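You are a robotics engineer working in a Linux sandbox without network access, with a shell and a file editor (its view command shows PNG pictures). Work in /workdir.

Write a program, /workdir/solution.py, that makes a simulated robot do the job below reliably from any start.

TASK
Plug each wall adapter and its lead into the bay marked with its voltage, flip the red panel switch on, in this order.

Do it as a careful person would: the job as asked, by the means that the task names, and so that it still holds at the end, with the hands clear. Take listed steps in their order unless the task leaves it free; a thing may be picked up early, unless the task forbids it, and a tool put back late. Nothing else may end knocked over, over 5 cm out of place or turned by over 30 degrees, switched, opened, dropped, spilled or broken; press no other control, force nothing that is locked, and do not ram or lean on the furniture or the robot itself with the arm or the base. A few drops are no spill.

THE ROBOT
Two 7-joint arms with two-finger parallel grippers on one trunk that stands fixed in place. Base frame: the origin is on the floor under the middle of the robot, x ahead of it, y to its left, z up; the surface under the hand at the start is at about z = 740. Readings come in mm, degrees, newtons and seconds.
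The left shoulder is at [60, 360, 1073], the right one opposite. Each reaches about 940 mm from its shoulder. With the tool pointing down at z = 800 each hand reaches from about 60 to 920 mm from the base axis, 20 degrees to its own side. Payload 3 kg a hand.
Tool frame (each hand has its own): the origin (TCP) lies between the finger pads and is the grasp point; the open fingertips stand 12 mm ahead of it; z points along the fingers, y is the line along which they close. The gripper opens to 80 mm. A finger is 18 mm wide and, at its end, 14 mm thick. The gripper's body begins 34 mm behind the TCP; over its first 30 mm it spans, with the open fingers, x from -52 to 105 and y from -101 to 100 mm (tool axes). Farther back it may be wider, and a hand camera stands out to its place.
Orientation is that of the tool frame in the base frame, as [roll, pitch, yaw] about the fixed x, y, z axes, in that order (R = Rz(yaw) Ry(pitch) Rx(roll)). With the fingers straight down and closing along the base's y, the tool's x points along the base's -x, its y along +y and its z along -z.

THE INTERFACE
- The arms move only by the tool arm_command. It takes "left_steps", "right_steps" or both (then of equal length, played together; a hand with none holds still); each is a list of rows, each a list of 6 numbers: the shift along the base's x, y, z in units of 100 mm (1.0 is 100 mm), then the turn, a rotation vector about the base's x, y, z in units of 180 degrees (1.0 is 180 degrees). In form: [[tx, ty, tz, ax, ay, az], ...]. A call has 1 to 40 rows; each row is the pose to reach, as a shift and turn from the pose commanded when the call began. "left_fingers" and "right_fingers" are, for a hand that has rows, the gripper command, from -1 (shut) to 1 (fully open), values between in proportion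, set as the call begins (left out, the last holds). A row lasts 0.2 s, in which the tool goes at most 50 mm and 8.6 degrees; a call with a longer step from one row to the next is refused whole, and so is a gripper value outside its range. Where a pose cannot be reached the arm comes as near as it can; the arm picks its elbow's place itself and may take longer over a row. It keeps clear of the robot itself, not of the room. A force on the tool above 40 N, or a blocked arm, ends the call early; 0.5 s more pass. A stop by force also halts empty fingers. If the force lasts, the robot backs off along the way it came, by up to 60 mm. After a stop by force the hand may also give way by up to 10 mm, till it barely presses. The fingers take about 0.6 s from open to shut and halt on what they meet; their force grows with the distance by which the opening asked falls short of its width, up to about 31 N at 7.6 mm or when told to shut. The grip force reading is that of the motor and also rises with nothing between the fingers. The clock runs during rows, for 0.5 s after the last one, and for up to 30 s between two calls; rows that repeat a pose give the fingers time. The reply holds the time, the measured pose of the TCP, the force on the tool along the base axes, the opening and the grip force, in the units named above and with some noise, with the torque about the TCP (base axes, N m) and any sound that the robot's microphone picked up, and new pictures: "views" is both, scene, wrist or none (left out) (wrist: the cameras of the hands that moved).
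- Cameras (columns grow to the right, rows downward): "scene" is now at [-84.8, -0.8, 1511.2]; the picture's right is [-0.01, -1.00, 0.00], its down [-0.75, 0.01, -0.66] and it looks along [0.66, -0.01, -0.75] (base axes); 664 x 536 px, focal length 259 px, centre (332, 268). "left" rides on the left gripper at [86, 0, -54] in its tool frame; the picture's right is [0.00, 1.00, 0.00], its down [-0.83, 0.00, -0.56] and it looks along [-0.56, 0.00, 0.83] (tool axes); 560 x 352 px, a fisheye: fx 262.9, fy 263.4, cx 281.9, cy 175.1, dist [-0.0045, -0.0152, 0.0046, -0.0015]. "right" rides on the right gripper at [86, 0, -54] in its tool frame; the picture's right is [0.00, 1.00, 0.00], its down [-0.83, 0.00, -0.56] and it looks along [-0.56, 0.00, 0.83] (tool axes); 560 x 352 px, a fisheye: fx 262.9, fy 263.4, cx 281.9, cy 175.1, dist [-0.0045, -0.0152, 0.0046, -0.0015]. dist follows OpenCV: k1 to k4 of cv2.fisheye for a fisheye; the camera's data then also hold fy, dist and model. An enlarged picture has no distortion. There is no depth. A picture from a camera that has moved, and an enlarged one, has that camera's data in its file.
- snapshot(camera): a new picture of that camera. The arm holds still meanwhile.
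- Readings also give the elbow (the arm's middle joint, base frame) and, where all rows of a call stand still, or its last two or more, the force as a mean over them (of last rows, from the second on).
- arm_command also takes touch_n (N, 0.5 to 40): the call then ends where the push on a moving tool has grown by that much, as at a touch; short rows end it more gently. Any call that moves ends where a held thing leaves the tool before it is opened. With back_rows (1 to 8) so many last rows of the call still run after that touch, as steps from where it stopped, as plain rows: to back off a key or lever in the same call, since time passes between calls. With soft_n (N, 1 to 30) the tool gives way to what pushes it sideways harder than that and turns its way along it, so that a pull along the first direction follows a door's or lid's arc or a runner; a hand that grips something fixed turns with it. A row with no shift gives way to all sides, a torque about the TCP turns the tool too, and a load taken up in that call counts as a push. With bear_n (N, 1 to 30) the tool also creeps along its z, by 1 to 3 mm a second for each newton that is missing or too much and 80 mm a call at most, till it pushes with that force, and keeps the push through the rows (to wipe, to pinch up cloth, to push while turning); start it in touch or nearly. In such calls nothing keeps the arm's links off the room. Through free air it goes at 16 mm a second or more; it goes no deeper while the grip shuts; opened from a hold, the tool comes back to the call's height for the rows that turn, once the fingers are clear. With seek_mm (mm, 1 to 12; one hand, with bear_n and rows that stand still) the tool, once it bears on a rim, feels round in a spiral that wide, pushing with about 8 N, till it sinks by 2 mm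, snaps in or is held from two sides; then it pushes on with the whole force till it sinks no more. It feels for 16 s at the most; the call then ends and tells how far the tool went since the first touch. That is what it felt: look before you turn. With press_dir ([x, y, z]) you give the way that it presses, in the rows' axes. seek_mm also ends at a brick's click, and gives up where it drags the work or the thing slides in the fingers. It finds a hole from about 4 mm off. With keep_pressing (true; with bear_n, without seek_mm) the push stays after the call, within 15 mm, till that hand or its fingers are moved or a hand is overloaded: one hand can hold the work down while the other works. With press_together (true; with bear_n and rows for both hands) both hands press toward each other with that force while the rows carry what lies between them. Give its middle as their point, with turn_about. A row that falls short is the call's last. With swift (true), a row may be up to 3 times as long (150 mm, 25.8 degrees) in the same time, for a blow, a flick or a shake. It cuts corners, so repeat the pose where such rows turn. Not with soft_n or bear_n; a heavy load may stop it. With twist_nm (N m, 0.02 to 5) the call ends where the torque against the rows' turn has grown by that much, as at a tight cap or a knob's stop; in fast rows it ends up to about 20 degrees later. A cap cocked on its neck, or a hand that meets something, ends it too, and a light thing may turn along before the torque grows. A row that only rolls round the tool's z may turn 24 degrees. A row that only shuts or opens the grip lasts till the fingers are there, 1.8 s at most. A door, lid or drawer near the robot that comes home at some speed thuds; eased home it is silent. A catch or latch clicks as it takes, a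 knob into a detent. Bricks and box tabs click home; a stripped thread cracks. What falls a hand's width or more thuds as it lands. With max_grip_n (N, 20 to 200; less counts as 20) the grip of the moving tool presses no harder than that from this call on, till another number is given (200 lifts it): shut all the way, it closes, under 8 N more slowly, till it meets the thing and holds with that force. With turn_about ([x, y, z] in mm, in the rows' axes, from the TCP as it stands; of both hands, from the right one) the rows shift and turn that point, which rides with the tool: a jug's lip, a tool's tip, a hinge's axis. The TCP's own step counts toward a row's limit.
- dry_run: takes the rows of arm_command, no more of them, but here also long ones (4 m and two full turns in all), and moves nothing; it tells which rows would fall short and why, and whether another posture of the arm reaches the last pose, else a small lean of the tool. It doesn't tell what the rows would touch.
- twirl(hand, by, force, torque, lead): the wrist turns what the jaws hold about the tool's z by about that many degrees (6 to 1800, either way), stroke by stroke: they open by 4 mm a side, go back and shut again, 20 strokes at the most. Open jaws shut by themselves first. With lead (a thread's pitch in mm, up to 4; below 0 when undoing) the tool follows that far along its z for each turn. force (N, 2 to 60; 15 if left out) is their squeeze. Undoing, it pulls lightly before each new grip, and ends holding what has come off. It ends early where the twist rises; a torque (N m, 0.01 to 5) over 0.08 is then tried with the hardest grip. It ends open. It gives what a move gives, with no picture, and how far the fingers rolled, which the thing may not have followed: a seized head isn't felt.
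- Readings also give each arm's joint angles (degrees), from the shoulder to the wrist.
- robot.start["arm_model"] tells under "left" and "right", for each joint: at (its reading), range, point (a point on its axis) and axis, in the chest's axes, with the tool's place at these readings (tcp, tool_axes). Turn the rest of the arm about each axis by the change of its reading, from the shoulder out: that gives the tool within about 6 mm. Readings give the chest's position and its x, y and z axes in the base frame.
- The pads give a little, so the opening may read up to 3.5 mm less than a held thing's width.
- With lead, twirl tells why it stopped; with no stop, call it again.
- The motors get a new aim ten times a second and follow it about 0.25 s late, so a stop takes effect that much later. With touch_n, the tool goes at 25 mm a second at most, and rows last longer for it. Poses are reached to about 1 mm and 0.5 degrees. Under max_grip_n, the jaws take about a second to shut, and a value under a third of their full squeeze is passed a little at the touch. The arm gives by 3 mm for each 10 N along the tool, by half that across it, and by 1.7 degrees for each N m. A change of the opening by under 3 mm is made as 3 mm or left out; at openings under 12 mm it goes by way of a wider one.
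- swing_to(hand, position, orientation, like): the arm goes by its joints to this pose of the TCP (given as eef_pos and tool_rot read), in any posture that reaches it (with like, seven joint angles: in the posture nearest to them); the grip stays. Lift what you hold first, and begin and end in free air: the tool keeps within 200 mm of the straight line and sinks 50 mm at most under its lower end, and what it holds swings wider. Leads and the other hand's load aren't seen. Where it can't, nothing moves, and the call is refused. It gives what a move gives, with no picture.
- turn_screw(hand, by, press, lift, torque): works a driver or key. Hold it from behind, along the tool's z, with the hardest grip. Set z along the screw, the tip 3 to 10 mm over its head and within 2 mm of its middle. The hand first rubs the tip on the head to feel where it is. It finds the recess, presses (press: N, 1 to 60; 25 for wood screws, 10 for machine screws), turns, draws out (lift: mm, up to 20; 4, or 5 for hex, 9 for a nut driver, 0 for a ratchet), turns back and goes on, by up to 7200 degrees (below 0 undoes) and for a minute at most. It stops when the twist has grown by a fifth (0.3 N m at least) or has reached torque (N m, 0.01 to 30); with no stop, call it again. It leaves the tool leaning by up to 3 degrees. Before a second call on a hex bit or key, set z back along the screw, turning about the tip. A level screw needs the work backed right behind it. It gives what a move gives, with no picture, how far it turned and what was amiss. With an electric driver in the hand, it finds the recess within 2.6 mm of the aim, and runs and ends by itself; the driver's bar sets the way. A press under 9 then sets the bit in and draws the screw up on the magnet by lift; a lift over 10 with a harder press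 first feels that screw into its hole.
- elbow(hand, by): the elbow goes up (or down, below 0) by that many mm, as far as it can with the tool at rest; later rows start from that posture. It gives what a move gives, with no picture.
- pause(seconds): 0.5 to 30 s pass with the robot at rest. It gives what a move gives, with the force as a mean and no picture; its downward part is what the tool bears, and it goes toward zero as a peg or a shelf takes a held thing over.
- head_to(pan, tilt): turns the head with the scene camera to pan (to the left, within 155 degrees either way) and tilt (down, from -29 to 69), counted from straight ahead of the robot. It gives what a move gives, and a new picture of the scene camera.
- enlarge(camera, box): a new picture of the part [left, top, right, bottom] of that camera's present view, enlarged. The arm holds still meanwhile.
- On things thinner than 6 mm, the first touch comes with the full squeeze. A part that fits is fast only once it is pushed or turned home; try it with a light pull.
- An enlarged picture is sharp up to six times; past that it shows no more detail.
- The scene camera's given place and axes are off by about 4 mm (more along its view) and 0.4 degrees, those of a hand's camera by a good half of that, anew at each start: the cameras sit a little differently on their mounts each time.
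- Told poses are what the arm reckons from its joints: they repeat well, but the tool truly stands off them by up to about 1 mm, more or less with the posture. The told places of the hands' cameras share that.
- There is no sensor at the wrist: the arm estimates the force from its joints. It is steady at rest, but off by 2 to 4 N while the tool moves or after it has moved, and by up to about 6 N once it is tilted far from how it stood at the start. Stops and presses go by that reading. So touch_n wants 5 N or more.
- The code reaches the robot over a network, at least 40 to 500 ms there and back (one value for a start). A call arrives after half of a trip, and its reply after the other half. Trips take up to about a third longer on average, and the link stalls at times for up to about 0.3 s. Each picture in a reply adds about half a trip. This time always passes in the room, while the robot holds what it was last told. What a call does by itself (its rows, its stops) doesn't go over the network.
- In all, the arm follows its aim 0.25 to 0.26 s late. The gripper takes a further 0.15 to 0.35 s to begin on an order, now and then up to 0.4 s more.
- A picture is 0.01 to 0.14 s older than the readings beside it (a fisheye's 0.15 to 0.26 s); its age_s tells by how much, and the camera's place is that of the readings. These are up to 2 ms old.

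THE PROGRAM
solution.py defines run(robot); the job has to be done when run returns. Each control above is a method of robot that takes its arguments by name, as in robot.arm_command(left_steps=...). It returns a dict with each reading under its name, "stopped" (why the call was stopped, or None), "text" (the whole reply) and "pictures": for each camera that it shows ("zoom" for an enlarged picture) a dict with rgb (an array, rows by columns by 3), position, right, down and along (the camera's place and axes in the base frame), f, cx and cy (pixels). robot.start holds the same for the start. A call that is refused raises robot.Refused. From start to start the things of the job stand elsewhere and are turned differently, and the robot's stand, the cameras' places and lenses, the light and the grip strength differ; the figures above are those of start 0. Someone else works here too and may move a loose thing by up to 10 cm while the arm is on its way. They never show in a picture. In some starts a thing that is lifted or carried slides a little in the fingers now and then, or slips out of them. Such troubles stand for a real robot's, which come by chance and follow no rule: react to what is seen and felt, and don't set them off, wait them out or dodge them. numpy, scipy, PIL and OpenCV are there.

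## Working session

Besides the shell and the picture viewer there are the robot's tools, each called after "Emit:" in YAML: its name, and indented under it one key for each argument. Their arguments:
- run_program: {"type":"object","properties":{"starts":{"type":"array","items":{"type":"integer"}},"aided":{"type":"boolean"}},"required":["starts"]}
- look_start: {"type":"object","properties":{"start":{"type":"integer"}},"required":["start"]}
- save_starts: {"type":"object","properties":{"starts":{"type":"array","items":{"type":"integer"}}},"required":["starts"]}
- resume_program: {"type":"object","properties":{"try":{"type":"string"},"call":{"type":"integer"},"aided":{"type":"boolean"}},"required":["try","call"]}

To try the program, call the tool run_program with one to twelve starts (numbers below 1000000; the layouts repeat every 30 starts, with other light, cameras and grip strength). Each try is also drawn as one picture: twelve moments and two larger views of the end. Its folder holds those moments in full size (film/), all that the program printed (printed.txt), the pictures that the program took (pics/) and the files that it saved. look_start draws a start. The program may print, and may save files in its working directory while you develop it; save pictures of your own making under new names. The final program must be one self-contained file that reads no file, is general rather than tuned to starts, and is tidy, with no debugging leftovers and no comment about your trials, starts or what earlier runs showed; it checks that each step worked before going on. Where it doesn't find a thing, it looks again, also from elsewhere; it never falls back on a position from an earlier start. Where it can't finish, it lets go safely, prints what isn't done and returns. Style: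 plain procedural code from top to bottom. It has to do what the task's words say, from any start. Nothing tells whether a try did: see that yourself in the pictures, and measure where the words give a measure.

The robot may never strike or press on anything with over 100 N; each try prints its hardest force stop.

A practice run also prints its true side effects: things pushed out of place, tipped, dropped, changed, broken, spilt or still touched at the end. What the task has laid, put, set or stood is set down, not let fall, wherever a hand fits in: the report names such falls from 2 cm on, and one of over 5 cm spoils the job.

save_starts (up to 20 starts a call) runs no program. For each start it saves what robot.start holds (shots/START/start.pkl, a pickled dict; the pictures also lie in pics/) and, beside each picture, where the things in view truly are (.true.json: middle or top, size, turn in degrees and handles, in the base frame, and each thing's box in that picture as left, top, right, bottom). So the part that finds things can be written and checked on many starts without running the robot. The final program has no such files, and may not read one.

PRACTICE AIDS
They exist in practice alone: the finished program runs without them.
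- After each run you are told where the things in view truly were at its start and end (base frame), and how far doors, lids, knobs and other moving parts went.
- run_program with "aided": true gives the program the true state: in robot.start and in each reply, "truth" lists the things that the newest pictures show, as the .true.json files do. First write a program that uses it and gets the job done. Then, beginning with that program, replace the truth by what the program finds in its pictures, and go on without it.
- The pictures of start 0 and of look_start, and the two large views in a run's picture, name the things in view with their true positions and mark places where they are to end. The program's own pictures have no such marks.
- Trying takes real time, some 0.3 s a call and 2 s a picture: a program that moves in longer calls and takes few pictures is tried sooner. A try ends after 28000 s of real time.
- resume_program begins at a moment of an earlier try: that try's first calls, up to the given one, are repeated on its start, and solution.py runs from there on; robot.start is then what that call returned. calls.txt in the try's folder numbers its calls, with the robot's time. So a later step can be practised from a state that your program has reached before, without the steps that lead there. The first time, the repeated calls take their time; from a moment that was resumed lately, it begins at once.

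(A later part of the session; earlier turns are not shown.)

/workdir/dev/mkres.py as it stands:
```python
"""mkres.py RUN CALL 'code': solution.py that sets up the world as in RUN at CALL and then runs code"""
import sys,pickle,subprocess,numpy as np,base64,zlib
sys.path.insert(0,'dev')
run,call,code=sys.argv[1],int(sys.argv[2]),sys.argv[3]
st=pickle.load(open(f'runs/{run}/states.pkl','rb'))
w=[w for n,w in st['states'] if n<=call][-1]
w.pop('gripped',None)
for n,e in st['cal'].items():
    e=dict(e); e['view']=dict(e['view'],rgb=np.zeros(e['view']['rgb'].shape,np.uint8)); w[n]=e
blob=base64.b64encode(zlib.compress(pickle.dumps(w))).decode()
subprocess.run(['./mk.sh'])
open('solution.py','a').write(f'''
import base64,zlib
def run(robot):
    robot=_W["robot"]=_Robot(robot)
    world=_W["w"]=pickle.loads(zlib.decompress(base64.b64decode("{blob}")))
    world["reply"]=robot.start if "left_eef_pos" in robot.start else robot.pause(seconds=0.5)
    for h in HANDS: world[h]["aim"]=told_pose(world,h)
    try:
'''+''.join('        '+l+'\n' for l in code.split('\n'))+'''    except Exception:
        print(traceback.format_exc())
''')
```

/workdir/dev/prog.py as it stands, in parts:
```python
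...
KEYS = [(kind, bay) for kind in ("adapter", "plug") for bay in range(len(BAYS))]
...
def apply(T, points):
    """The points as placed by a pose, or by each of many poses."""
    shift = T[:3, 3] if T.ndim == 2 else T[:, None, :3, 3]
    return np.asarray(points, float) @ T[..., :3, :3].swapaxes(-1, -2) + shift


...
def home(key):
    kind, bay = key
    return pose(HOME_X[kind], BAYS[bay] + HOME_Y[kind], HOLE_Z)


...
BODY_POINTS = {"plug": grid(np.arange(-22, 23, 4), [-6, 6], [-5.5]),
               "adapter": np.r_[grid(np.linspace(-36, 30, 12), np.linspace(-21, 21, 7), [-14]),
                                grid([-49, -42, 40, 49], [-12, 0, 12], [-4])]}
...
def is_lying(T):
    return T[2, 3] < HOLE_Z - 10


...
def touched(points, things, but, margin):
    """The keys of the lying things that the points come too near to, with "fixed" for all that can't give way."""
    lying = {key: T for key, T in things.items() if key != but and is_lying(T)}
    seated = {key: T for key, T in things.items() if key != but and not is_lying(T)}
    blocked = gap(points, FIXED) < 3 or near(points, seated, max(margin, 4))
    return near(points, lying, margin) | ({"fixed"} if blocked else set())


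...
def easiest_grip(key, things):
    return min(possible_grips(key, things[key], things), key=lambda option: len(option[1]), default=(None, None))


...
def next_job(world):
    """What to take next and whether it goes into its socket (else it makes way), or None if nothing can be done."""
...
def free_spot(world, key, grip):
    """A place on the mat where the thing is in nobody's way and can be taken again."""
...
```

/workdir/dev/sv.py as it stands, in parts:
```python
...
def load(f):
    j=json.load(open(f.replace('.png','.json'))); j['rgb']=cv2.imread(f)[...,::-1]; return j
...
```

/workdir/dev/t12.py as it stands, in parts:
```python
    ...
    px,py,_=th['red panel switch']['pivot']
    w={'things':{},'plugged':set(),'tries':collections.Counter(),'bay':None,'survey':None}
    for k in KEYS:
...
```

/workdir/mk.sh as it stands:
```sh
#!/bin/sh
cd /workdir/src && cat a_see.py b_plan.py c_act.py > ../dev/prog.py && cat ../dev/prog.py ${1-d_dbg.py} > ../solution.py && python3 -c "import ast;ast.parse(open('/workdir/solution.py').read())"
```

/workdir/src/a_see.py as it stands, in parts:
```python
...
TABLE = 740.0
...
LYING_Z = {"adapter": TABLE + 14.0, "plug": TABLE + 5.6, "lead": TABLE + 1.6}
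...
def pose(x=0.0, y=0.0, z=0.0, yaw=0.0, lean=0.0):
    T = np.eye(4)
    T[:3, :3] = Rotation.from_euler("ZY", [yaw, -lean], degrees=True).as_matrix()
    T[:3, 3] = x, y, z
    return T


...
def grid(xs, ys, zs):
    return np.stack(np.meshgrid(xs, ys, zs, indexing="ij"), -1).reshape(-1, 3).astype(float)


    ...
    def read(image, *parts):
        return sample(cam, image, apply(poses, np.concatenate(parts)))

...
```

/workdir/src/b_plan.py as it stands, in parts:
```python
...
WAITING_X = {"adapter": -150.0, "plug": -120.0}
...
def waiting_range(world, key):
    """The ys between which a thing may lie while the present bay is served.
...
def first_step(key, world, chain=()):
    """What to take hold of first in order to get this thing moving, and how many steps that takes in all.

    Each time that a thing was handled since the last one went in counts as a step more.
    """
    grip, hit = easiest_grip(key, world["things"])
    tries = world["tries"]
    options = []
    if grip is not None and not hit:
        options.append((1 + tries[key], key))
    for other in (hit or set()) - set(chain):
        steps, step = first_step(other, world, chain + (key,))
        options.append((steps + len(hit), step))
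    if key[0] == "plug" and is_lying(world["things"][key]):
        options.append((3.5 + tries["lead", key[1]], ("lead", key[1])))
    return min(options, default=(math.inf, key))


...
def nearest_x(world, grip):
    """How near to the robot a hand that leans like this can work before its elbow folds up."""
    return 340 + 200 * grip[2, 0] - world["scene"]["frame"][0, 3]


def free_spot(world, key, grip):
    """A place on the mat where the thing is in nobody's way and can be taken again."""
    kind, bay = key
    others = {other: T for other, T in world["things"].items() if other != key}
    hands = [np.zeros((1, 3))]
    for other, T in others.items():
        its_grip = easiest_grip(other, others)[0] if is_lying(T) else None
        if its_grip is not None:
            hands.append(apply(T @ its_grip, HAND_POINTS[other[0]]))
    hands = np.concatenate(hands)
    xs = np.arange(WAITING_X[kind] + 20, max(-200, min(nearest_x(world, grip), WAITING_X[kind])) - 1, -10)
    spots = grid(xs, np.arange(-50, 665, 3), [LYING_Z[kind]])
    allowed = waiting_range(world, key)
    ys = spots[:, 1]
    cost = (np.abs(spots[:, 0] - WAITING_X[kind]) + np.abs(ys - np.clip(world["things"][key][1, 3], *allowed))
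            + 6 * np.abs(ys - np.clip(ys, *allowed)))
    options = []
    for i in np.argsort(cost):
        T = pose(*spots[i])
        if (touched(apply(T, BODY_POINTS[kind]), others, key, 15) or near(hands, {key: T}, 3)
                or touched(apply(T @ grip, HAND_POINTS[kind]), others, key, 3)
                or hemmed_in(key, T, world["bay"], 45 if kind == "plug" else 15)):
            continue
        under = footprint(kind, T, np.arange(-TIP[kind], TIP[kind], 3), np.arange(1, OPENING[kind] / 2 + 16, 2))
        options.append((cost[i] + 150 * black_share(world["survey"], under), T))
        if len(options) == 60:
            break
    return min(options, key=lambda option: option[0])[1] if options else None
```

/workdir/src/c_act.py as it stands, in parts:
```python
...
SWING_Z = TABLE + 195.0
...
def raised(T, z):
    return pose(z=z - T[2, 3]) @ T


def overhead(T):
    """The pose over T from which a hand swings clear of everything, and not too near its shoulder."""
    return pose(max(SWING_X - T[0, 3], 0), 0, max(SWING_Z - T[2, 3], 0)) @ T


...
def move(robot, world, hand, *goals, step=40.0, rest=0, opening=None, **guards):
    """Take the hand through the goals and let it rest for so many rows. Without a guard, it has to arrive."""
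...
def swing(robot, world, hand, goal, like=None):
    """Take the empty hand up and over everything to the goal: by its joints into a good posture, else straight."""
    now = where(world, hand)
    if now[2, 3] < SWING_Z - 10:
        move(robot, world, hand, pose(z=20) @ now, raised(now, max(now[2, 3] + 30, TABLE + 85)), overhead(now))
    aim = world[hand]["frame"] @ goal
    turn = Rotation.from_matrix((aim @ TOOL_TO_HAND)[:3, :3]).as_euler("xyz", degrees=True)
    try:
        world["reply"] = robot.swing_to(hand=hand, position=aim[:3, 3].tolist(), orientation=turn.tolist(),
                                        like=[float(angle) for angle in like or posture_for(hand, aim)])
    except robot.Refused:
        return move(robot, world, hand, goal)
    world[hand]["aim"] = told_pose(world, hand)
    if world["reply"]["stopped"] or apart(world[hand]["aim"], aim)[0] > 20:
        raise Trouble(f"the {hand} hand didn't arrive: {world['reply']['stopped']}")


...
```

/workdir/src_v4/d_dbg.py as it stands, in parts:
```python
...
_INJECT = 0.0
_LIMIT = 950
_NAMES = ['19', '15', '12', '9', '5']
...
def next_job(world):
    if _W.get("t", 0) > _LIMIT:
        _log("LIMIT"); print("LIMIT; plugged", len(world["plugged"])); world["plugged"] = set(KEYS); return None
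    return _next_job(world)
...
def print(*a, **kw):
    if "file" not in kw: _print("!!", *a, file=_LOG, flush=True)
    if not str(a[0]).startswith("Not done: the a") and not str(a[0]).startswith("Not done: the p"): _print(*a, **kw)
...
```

```bash
cd /workdir && python3 - <<'E'
p='src/c_act.py'; s=open(p).read()
a='''        move(robot, world, hand, pose(z=20) @ now, raised(now, max(now[2, 3] + 30, TABLE + 85)), overhead(now))
'''
b='''        move(robot, world, hand, *[pose(z=z) @ now for z in (20, 60) if now[2, 3] + z < SWING_Z], overhead(now))
'''
assert a in s
open(p,'w').write(s.replace(a,b))
E
./mk.sh; for r in runs/01[012]_*; do echo "$(basename $r) $(grep -m1 CAL $r/log.txt | cut -c7-22) $(grep -E 'arm [lr] \(-1[56].* l4[45]' $r/log.txt | head -2 | grep -o 'q \[[^]]*\]' | tr '\n' ' ')"; done | sort -k2 | head -14
cd dev && sed -i "s/'survey':None}/'survey':None,'scene':{'frame':pose(px,py)}}/" t12.py && python3 t12.py
```

```text
011_start8 (586.4 -239.3 0. q [-72, 51, 82, 164, -138, 62, -62] q [-44, 46, 79, 153, -124, 66, -51] 
010_start8 (586.4 -239.3 0. q [-72, 52, 82, 164, -138, 62, -62] q [-44, 45, 79, 154, -125, 66, -51] 
010_start16 (590.4 -239.0 0. q [9, 2, 15, 156, -139, 27, -20] q [-45, 46, 79, 153, -125, 66, -52] 
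010_start41 (594.1 -287.4 0. q [-59, 50, 81, 159, -132, 65, -57] q [-58, 49, 80, 158, -132, 65, -56] 
011_start41 (594.1 -287.4 0. q [-59, 50, 81, 159, -132, 65, -57] q [-58, 49, 81, 158, -131, 65, -57] 
010_start2 (599.0 -240.7 0. q [-71, 51, 81, 161, -138, 60, -63] q [-45, 47, 78, 152, -125, 66, -53] 
011_start2 (599.0 -240.7 0. q [-71, 51, 81, 162, -138, 60, -62] q [-45, 48, 78, 152, -126, 66, -54] 
012_start32 (602.6 -237.9 0. q [-71, 51, 81, 161, -138, 60, -63] q [-44, 47, 78, 151, -125, 66, -53] 
010_start36 (637.2 -275.3 0. q [-59, 50, 78, 154, -133, 61, -60] q [-54, 52, 77, 152, -131, 63, -60] 
012_start66 (639.8 -283.3 0. q [-57, 51, 77, 153, -133, 62, -61] q [-55, 51, 77, 152, -132, 62, -61] 
010_start4 (650.1 -294.2 0. q [-55, 52, 76, 150, -132, 62, -62] q [-56, 51, 76, 150, -132, 61, -61] 
012_start33 (654.2 -129.8 0. q [-96, 76, 73, 159, -148, 59, -95] q [-23, 52, 69, 132, -120, 67, -58] 
011_start15 (656.1 -184.5 0. q [-77, 51, 77, 155, -140, 51, -69] q [-34, 53, 73, 139, -124, 67, -58] 
010_start15 (656.1 -184.5 0. q [-77, 51, 77, 155, -141, 51, -69] q [-34, 53, 73, 139, -124, 66, -59] 
0 10 16 p15(-120,-50) a15(-150,7) p19(-130,64) A19 P19 A15 P15 a9(-150,664) p9(-130,607) A5 P5 p9(-130,397) A9 P9 A12 P12 0.8
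1 10 17 p15(-120,-50) a15(-150,7) p19(-130,64) A19 P19 p12(-130,277) A15 P15 a9(-150,664) p9(-130,607) A5 P5 p9(-130,397) A9 P9 A12 P12 0.9
2 10 39 p15(-120,-50) a15(-150,7) a19(-150,211) p19(-120,487) a5(-150,430) a5(-150,430) a5(-150,430) a5(-150,430) p5(-160,514) a12(-150,76) a12(-150,76) a12(-150,76) a12(-150,76) p12(-120,133) p12(-120,133) p12(-120,133) l12 p12(-120,133) l12 p19(-120,268) p19(-120,268) l19 p19(-120,268) l19 A19 P19 p12(-130,274) a12(-150,331) A15 P15 a9(-150,664) p9(-130,607) A5 P5 p9(-130,397) A9 P9 A12 P12 5.3
3 10 17 p15(-120,-50) a15(-150,7) p19(-130,64) A19 P19 A15 P15 a9(-150,664) p9(-130,607) A5 P5 p9(-130,397) A9 P9 p12(-130,283) A12 P12 0.9
4 10 16 p15(-120,-50) a15(-150,7) p19(-130,64) A19 P19 A15 P15 a9(-150,664) p9(-130,607) A5 P5 p9(-160,397) A9 P9 A12 P12 0.8
5 10 18 p15(-120,-50) a15(-150,7) a19(-150,223) p19(-170,58) A19 P19 p12(-130,277) A15 P15 a9(-150,664) p9(-130,607) A5 P5 p9(-130,397) A9 P9 A12 P12 1.0
6 10 18 p15(-120,-50) a15(-150,7) p19(-130,64) A19 P19 p12(-130,277) A15 P15 a9(-150,664) p9(-130,607) A5 P5 a12(-150,337) p9(-130,397) A9 P9 A12 P12 1.1
7 10 16 p15(-120,-50) a15(-150,7) p19(-130,64) A19 P19 A15 P15 a9(-150,664) p9(-130,607) A5 P5 p9(-130,397) A9 P9 A12 P12 0.8
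8 10 16 p15(-120,-50) a15(-150,7) p19(-130,64) A19 P19 A15 P15 a9(-150,664) p9(-130,607) A5 P5 p9(-130,397) A9 P9 A12 P12 0.8
9 10 16 p15(-120,-50) a15(-150,7) p19(-130,64) A19 P19 A15 P15 a9(-150,664) p9(-130,607) A5 P5 p9(-130,397) A9 P9 A12 P12 0.9
10 10 16 p15(-120,-50) a15(-150,7) p19(-130,64) A19 P19 A15 P15 a9(-150,664) p9(-130,607) A5 P5 p9(-130,397) A9 P9 A12 P12 0.8
11 10 16 p15(-120,-50) a15(-150,7) p19(-130,64) A19 P19 A15 P15 a9(-150,664) p9(-130,607) A5 P5 p9(-130,397) A9 P9 A12 P12 0.8
12 10 18 p15(-120,-50) a15(-150,7) p19(-130,64) A19 P19 A15 P15 a9(-150,664) p9(-130,607) A5 a12(-150,331) P5 p9(-130,397) A9 P9 p12(-140,274) A12 P12 1.1
13 10 16 p15(-120,-50) a15(-150,7) p19(-130,64) A19 P19 A15 P15 a9(-150,664) p9(-130,607) A5 P5 p9(-130,397) A9 P9 A12 P12 0.8
14 10 16 p15(-120,-50) a15(-150,7) p19(-130,64) A19 P19 A15 P15 a9(-150,664) p9(-130,607) A5 P5 p9(-130,397) A9 P9 A12 P12 0.8
15 10 16 p15(-120,-50) a15(-150,7) p19(-130,64) A19 P19 A15 P15 a9(-150,664) p9(-130,607) A5 P5 p9(-130,397) A9 P9 A12 P12 0.8
16 2 40 p15(-120,-50) a15(-150,7) a19(-150,193) p19(-120,601) a9(-150,658) p9(-160,574) p9(-160,574) p9(-160,574) l9 p9(-160,574) l9 a5(-130,538) a5(-130,538) a5(-130,538) a5(-130,538) p5(-150,487) p5(-150,487) p5(-150,487) l5 p5(-150,487) l5 a12(-150,76) a12(-150,76) a12(-150,76) a12(-150,76) p12(-120,133) p12(-120,133) p12(-120,133) l12 p12(-120,133) l12 p19(-120,250) p19(-120,250) l19 p19(-120,250) l19 A19 P19 p12(-130,274) a12(-150,331) 5.9
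17 10 16 p15(-120,-50) a15(-150,7) p19(-130,64) A19 P19 A15 P15 a9(-150,664) p9(-130,607) A5 P5 p9(-130,397) A9 P9 A12 P12 0.8
18 10 16 p15(-120,-50) a15(-150,7) p19(-130,64) A19 P19 A15 P15 a9(-150,664) p9(-130,607) A5 P5 p9(-130,397) A9 P9 A12 P12 0.8
19 10 17 l15 p15(-120,-50) a15(-150,7) p19(-130,64) A19 P19 A15 P15 a9(-150,664) p9(-130,607) A5 P5 p9(-130,397) A9 P9 A12 P12 0.8
```

```bash
cd /workdir && python3 - <<'E'
p='src/b_plan.py'; s=open(p).read()
a=s[s.index('    xs = np.arange(WAITING_X[kind] + 20'):s.index('    options = []\n    for i in np.argsort(cost)')]
b='''    spots = grid(np.arange(-200, WAITING_X[kind] + 21, 10), np.arange(-50, 665, 3), [LYING_Z[kind]])
    allowed = waiting_range(world, key)
    xs, ys, _ = spots.T
    cost = (np.abs(xs - WAITING_X[kind]) + np.abs(ys - np.clip(world["things"][key][1, 3], *allowed))
            + np.maximum(nearest_x(world, grip) - xs, 0) + 6 * np.abs(ys - np.clip(ys, *allowed)))
'''
open(p,'w').write(s.replace(a,b))
E
./mk.sh; cd dev; python3 t12.py
```

```text
0 10 16 p15(-120,-50) a15(-150,7) p19(-130,64) A19 P19 A15 P15 a9(-150,664) p9(-130,607) A5 P5 p9(-130,397) A9 P9 A12 P12 0.8
1 10 17 p15(-120,-50) a15(-150,7) p19(-130,64) A19 P19 p12(-130,277) A15 P15 a9(-150,664) p9(-130,607) A5 P5 p9(-130,397) A9 P9 A12 P12 0.9
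2 10 18 p15(-120,-50) a15(-150,7) a19(-150,211) p19(-150,64) A19 P19 p12(-130,274) A15 P15 a9(-150,664) p9(-130,607) A5 P5 p9(-130,397) A9 P9 A12 P12 1.1
3 10 17 p15(-120,-50) a15(-150,7) p19(-130,64) A19 P19 A15 P15 a9(-150,664) p9(-130,607) A5 P5 p9(-130,397) A9 P9 p12(-130,283) A12 P12 0.9
4 10 16 p15(-120,-50) a15(-150,7) p19(-130,64) A19 P19 A15 P15 a9(-150,664) p9(-130,607) A5 P5 p9(-160,397) A9 P9 A12 P12 0.8
5 10 18 p15(-120,-50) a15(-150,7) a19(-150,223) p19(-170,58) A19 P19 p12(-130,277) A15 P15 a9(-150,664) p9(-130,607) A5 P5 p9(-130,397) A9 P9 A12 P12 1.1
6 10 18 p15(-120,-50) a15(-150,7) p19(-130,64) A19 P19 p12(-130,277) A15 P15 a9(-150,664) p9(-130,607) A5 P5 a12(-150,337) p9(-130,397) A9 P9 A12 P12 1.1
7 10 16 p15(-120,-50) a15(-150,7) p19(-130,64) A19 P19 A15 P15 a9(-150,664) p9(-130,607) A5 P5 p9(-130,397) A9 P9 A12 P12 0.8
8 10 16 p15(-120,-50) a15(-150,7) p19(-130,64) A19 P19 A15 P15 a9(-150,664) p9(-130,607) A5 P5 p9(-130,397) A9 P9 A12 P12 0.8
9 10 16 p15(-120,-50) a15(-150,7) p19(-130,64) A19 P19 A15 P15 a9(-150,664) p9(-130,607) A5 P5 p9(-130,397) A9 P9 A12 P12 0.9
10 10 16 p15(-120,-50) a15(-150,7) p19(-130,64) A19 P19 A15 P15 a9(-150,664) p9(-130,607) A5 P5 p9(-130,397) A9 P9 A12 P12 0.8
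11 10 16 p15(-120,-50) a15(-150,7) p19(-130,64) A19 P19 A15 P15 a9(-150,664) p9(-130,607) A5 P5 p9(-130,397) A9 P9 A12 P12 0.9
12 10 18 p15(-120,-50) a15(-150,7) p19(-130,64) A19 P19 A15 P15 a9(-150,664) p9(-130,607) A5 a12(-150,331) P5 p9(-130,397) A9 P9 p12(-140,274) A12 P12 1.1
13 10 16 p15(-120,-50) a15(-150,7) p19(-130,64) A19 P19 A15 P15 a9(-150,664) p9(-130,607) A5 P5 p9(-130,397) A9 P9 A12 P12 0.9
14 10 16 p15(-120,-50) a15(-150,7) p19(-130,64) A19 P19 A15 P15 a9(-150,664) p9(-130,607) A5 P5 p9(-130,397) A9 P9 A12 P12 0.8
15 10 16 p15(-120,-50) a15(-150,7) p19(-130,64) A19 P19 A15 P15 a9(-150,664) p9(-130,607) A5 P5 p9(-130,397) A9 P9 A12 P12 0.8
16 10 17 p15(-120,-50) a15(-150,7) a19(-150,193) p19(-150,64) A19 P19 A15 P15 a9(-150,664) p9(-130,607) A5 P5 p9(-130,397) A9 P9 A12 P12 1.0
17 10 16 p15(-120,-50) a15(-150,7) p19(-130,64) A19 P19 A15 P15 a9(-150,664) p9(-130,607) A5 P5 p9(-130,397) A9 P9 A12 P12 0.8
18 10 16 p15(-120,-50) a15(-150,7) p19(-130,64) A19 P19 A15 P15 a9(-150,664) p9(-130,607) A5 P5 p9(-130,397) A9 P9 A12 P12 0.8
19 10 17 l15 p15(-120,-50) a15(-150,7) p19(-130,64) A19 P19 A15 P15 a9(-150,664) p9(-130,607) A5 P5 p9(-130,397) A9 P9 A12 P12 0.8
```

```bash
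cd /workdir/dev && cat > t28.py <<'E'
"""planner Monte Carlo: mixed layouts, noisy releases"""
import json,time,sys
from prog import *
names=['nineteen','fifteen','twelve','nine','five']; N=['19','15','12','9','5']
KN={'adapter':'wall adapter','plug':'barrel plug'}
import prog
prog.black_share=lambda w,p:0
L=[]
for s in range(20):
    th={t['name']:t for t in json.load(open(f'/workdir/shots/{s}/pics/000_scene.true.json'))['things']}
    px,py,_=th['red panel switch']['pivot']
    L.append(((px,py),{k:pose(t['centre'][0]-px,t['centre'][1]-py,LYING_Z[k[0]],t['yaw']+90) for k in KEYS for t in [th[names[k[1]]+' volt '+KN[k[0]]]]}))
cnt=[]
for seed in range(int(sys.argv[1]),int(sys.argv[2])):
    rng=np.random.default_rng(seed)
    while True:
        pick=rng.integers(20,size=5); things={k:L[pick[k[1]]][1][k] for k in KEYS}
        if not any(touched(apply(T,BODY_POINTS[k[0]]),things,k,4) for k,T in things.items()): break
    w={'things':things,'plugged':set(),'tries':collections.Counter(),'bay':None,'survey':None,'scene':{'frame':pose(*L[rng.integers(20)][0])}}
    out=[];wild=0
    for i in range(45):
        j=next_job(w)
        if j is None: break
        k,pi=j
        if pi:
            w['things'][k]=home(k); w['plugged'].add(k)
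            o=('plug',k[1])
            if k[0]=='adapter' and is_lying(w['things'][o]): w['things'][o]=w['things'][o]@pose(rng.normal(0,2),rng.normal(0,2),0,rng.normal(0,8))
        elif k[0]=='lead': T=w['things']['plug',k[1]]; w['things']['plug',k[1]]=pose(min(-150,T[0,3]-40),T[1,3],T[2,3],rng.normal(0,10))
        else:
            T=free_spot(w,k,easiest_grip(k,w['things'])[0])
            if T is not None:
                a=np.clip(waiting_range(w,k),-50,664); wild+=abs(T[1,3]-np.clip(T[1,3],*a))>40
                w['things'][k]=T@(pose(-8,0,0,rng.normal(0,18))@pose(8) if k[0]=='plug' else pose(0,0,0,rng.normal(0,3)))
            else: out.append('NOSPOT')
        w['tries'][k]+=1
        if pi: w['tries'].clear()
        out.append((k[0][0].upper() if pi else k[0][0])+N[k[1]]+('' if pi or k[0]=='lead' else '(%d,%d)'%tuple(w['things'][k][:2,3])))
    cnt.append(len(out))
    if wild or len(w['plugged'])<10 or len(out)>22: print(seed,len(w['plugged']),len(out),'wild',wild,' '.join(out),flush=True)
print(np.bincount(cnt).tolist())
E
(python3 t28.py 0 100 > /tmp/a.txt &  python3 t28.py 100 200 > /tmp/b.txt; wait); cat /tmp/a.txt /tmp/b.txt | cut -c1-700
```

```text
[0, 0, 0, 0, 0, 0, 0, 0, 0, 0, 0, 0, 0, 0, 0, 0, 28, 39, 23, 6, 4]
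[0, 0, 0, 0, 0, 0, 0, 0, 0, 0, 0, 0, 0, 0, 0, 0, 21, 36, 26, 12, 3, 2]
```

```bash
cd /workdir && python3 dev/mkres.py 012_start70 112 'world["held"]=inv(pose(-5.7,0.0,10.7,0.2,24.8))
key=("plug",0)
world["survey"] = [look(robot, world, "scene", half_of_table(side)) for side in (1, -1)]
plug_in(robot,world,"right",key)
park(robot,world,"right")
survey(robot,world)'
```

```text
(no output)
```

Emit:
resume_program:
  try: "012_start70"
  call: 112
  aided: true

```text
start 70: the program ran to its end; ended at 190 s after 13 calls; force stops 0; side effects: none; picture: runs/016_start70/film.png
truly, at the start (base frame, mm): five volt lead middle [504.0, 124.0, 743.0]; five volt wall adapter middle [614.0, 170.0, 754.0], turned -83.0 degrees; five volt barrel plug middle [639.0, 117.0, 745.0], turned -83.0 degrees; nine volt lead middle [411.0, 268.0, 743.0]; nine volt wall adapter middle [528.0, 288.0, 754.0], turned -96.0 degrees; nine volt barrel plug middle [540.0, 230.0, 745.0], turned -96.0 degrees; twelve volt lead middle [463.0, -2.0, 743.0]; twelve volt wall adapter middle [569.0, 53.0, 754.0], turned -78.0 degrees; twelve volt barrel plug middle [597.0, 2.0, 745.0], turned -78.0 degrees; fifteen volt lead middle [478.0, -251.0, 743.0]; fifteen volt wall adapter middle [592.0, -218.0, 754.0], turned -89.0 degrees; fifteen volt barrel plug middle [610.0, -274.0, 745.0], turned -89.0 degrees; nineteen volt lead middle [509.0, -193.0, 744.0]; nineteen volt wall adapter middle [579.0, -97.0, 754.0], turned -52.0 degrees; nineteen volt barrel plug middle [628.0, -132.0, 745.0], turned -52.0 degrees; red panel switch middle [674.0, -287.0, 792.0], turned to -25.0 degrees (shut -25.0, open 25.0)
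truly, at the end (base frame, mm): five volt lead middle [504.0, 124.0, 743.0]; five volt wall adapter middle [614.0, 170.0, 754.0], turned -83.0 degrees; five volt barrel plug middle [639.0, 117.0, 745.0], turned -83.0 degrees; nine volt lead middle [411.0, 268.0, 743.0]; nine volt wall adapter middle [528.0, 288.0, 754.0], turned -96.0 degrees; nine volt barrel plug middle [540.0, 230.0, 745.0], turned -96.0 degrees; twelve volt lead middle [463.0, -2.0, 743.0]; twelve volt wall adapter middle [569.0, 53.0, 754.0], turned -78.0 degrees; twelve volt barrel plug middle [597.0, 2.0, 745.0], turned -78.0 degrees; fifteen volt lead middle [452.0, -256.0, 744.0]; fifteen volt wall adapter middle [545.0, -284.0, 754.0], turned -96.0 degrees; fifteen volt barrel plug middle [544.0, -337.0, 746.0], turned -95.0 degrees; nineteen volt lead middle [555.0, -216.0, 760.0]; nineteen volt wall adapter middle [664.0, -174.0, 780.0], turned -90.0 degrees; nineteen volt barrel plug middle [681.0, -226.0, 781.0], turned -89.0 degrees; red panel switch middle [674.0, -287.0, 792.0], turned to -25.0 degrees (shut -25.0, open 25.0)
truly, parts that move: red panel switch turns from -25 (shut) to 25 (open) degrees: -25 at the start, -25 to -25 on the way, -25 at the end
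```

```bash
cd /workdir && python3 dev/lg.py 016_start70 | cut -c1-260; cat runs/016_start70/printed.txt
```

```text
3 t177 arm r (-78.6 61.1 794.0 y0.2 l24.9 r0.1) F [-0.7 1.7 1.0] w 10.3 off [-0.4 0.1 1. ] 0.1
4 enlarge
HOLD P19 (-72.8 61.0 786.9 y0.0 l-18.2 r-0.0) grip (-8.2 -0.1 5.0 y0.2 l43.0 r-0.1) true [-74.3  61.1 787. ] yaw -79.0 tilt 71
5 t180 arm r (-36.1 61.0 785.6 y0.8 l42.8 r-0.4) F [-1.8 1.0 -0.1] w 10.3 off [-0.4 0.1 0.6] 0.4
6 t182 arm r (-25.0 61.1 785.8 y0.7 l42.7 r-0.4) F [-5.0 0.7 -2.1] w 10.3 {touch_n: 11} off [-1.3 0.2 0.8] 0.4
7 t183 arm r (-18.7 61.1 786.1 y0.7 l42.3 r-0.4) F [-6.2 -1.4 -2.5] w 10.3 {touch_n: 38} [heard: snap] off [-2.1 -0. 0.3] 0.4
8 t184 arm r (-18.7 61.1 786.2 y0.7 l42.2 r-0.4) F [-1.6 0.7 -4.1] w 10.3 {touch_n: 38} off [0. 0. 0.1] 0.1
9 t185 arm r (-18.7 61.4 787.3 y0.7 l42.2 r-0.4) F [-0.6 -0.1 -1.7] w 18.2 {f}
10 t187 arm r (-19.0 60.7 935.0 y0.6 l42.1 r-0.4) F [-2.1 0.8 -2.0] w 18.2 off [-0.3 -0.7 0. ] 0.1
11 t189 swi r (-73.1 -113.3 1040.5 y0.1 l14.9 r0.0) F [0.9 3.3 0.6] w 18.2
SV@13 A19*(-30 0 -0) A15(-149 3 -6) A12(-125 340 12) A9(-166 575 -6) A5(-80 458 7) P19*(-10 0 -0) P15(-150 -50 -4) P12(-96 289 12) P9(-154 517 -5) P5(-55 404 7)
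```

```bash
cd /workdir && python3 - <<'E'
p='src/d_dbg.py'; s=open(p).read()
s=s.replace('''; world["plugged"] = set(KEYS); return None''','''; return None''').replace("_LIMIT = 950","_LIMIT = 1100")
open(p,'w').write(s)
E
./mk.sh
```

```text
(no output)
```

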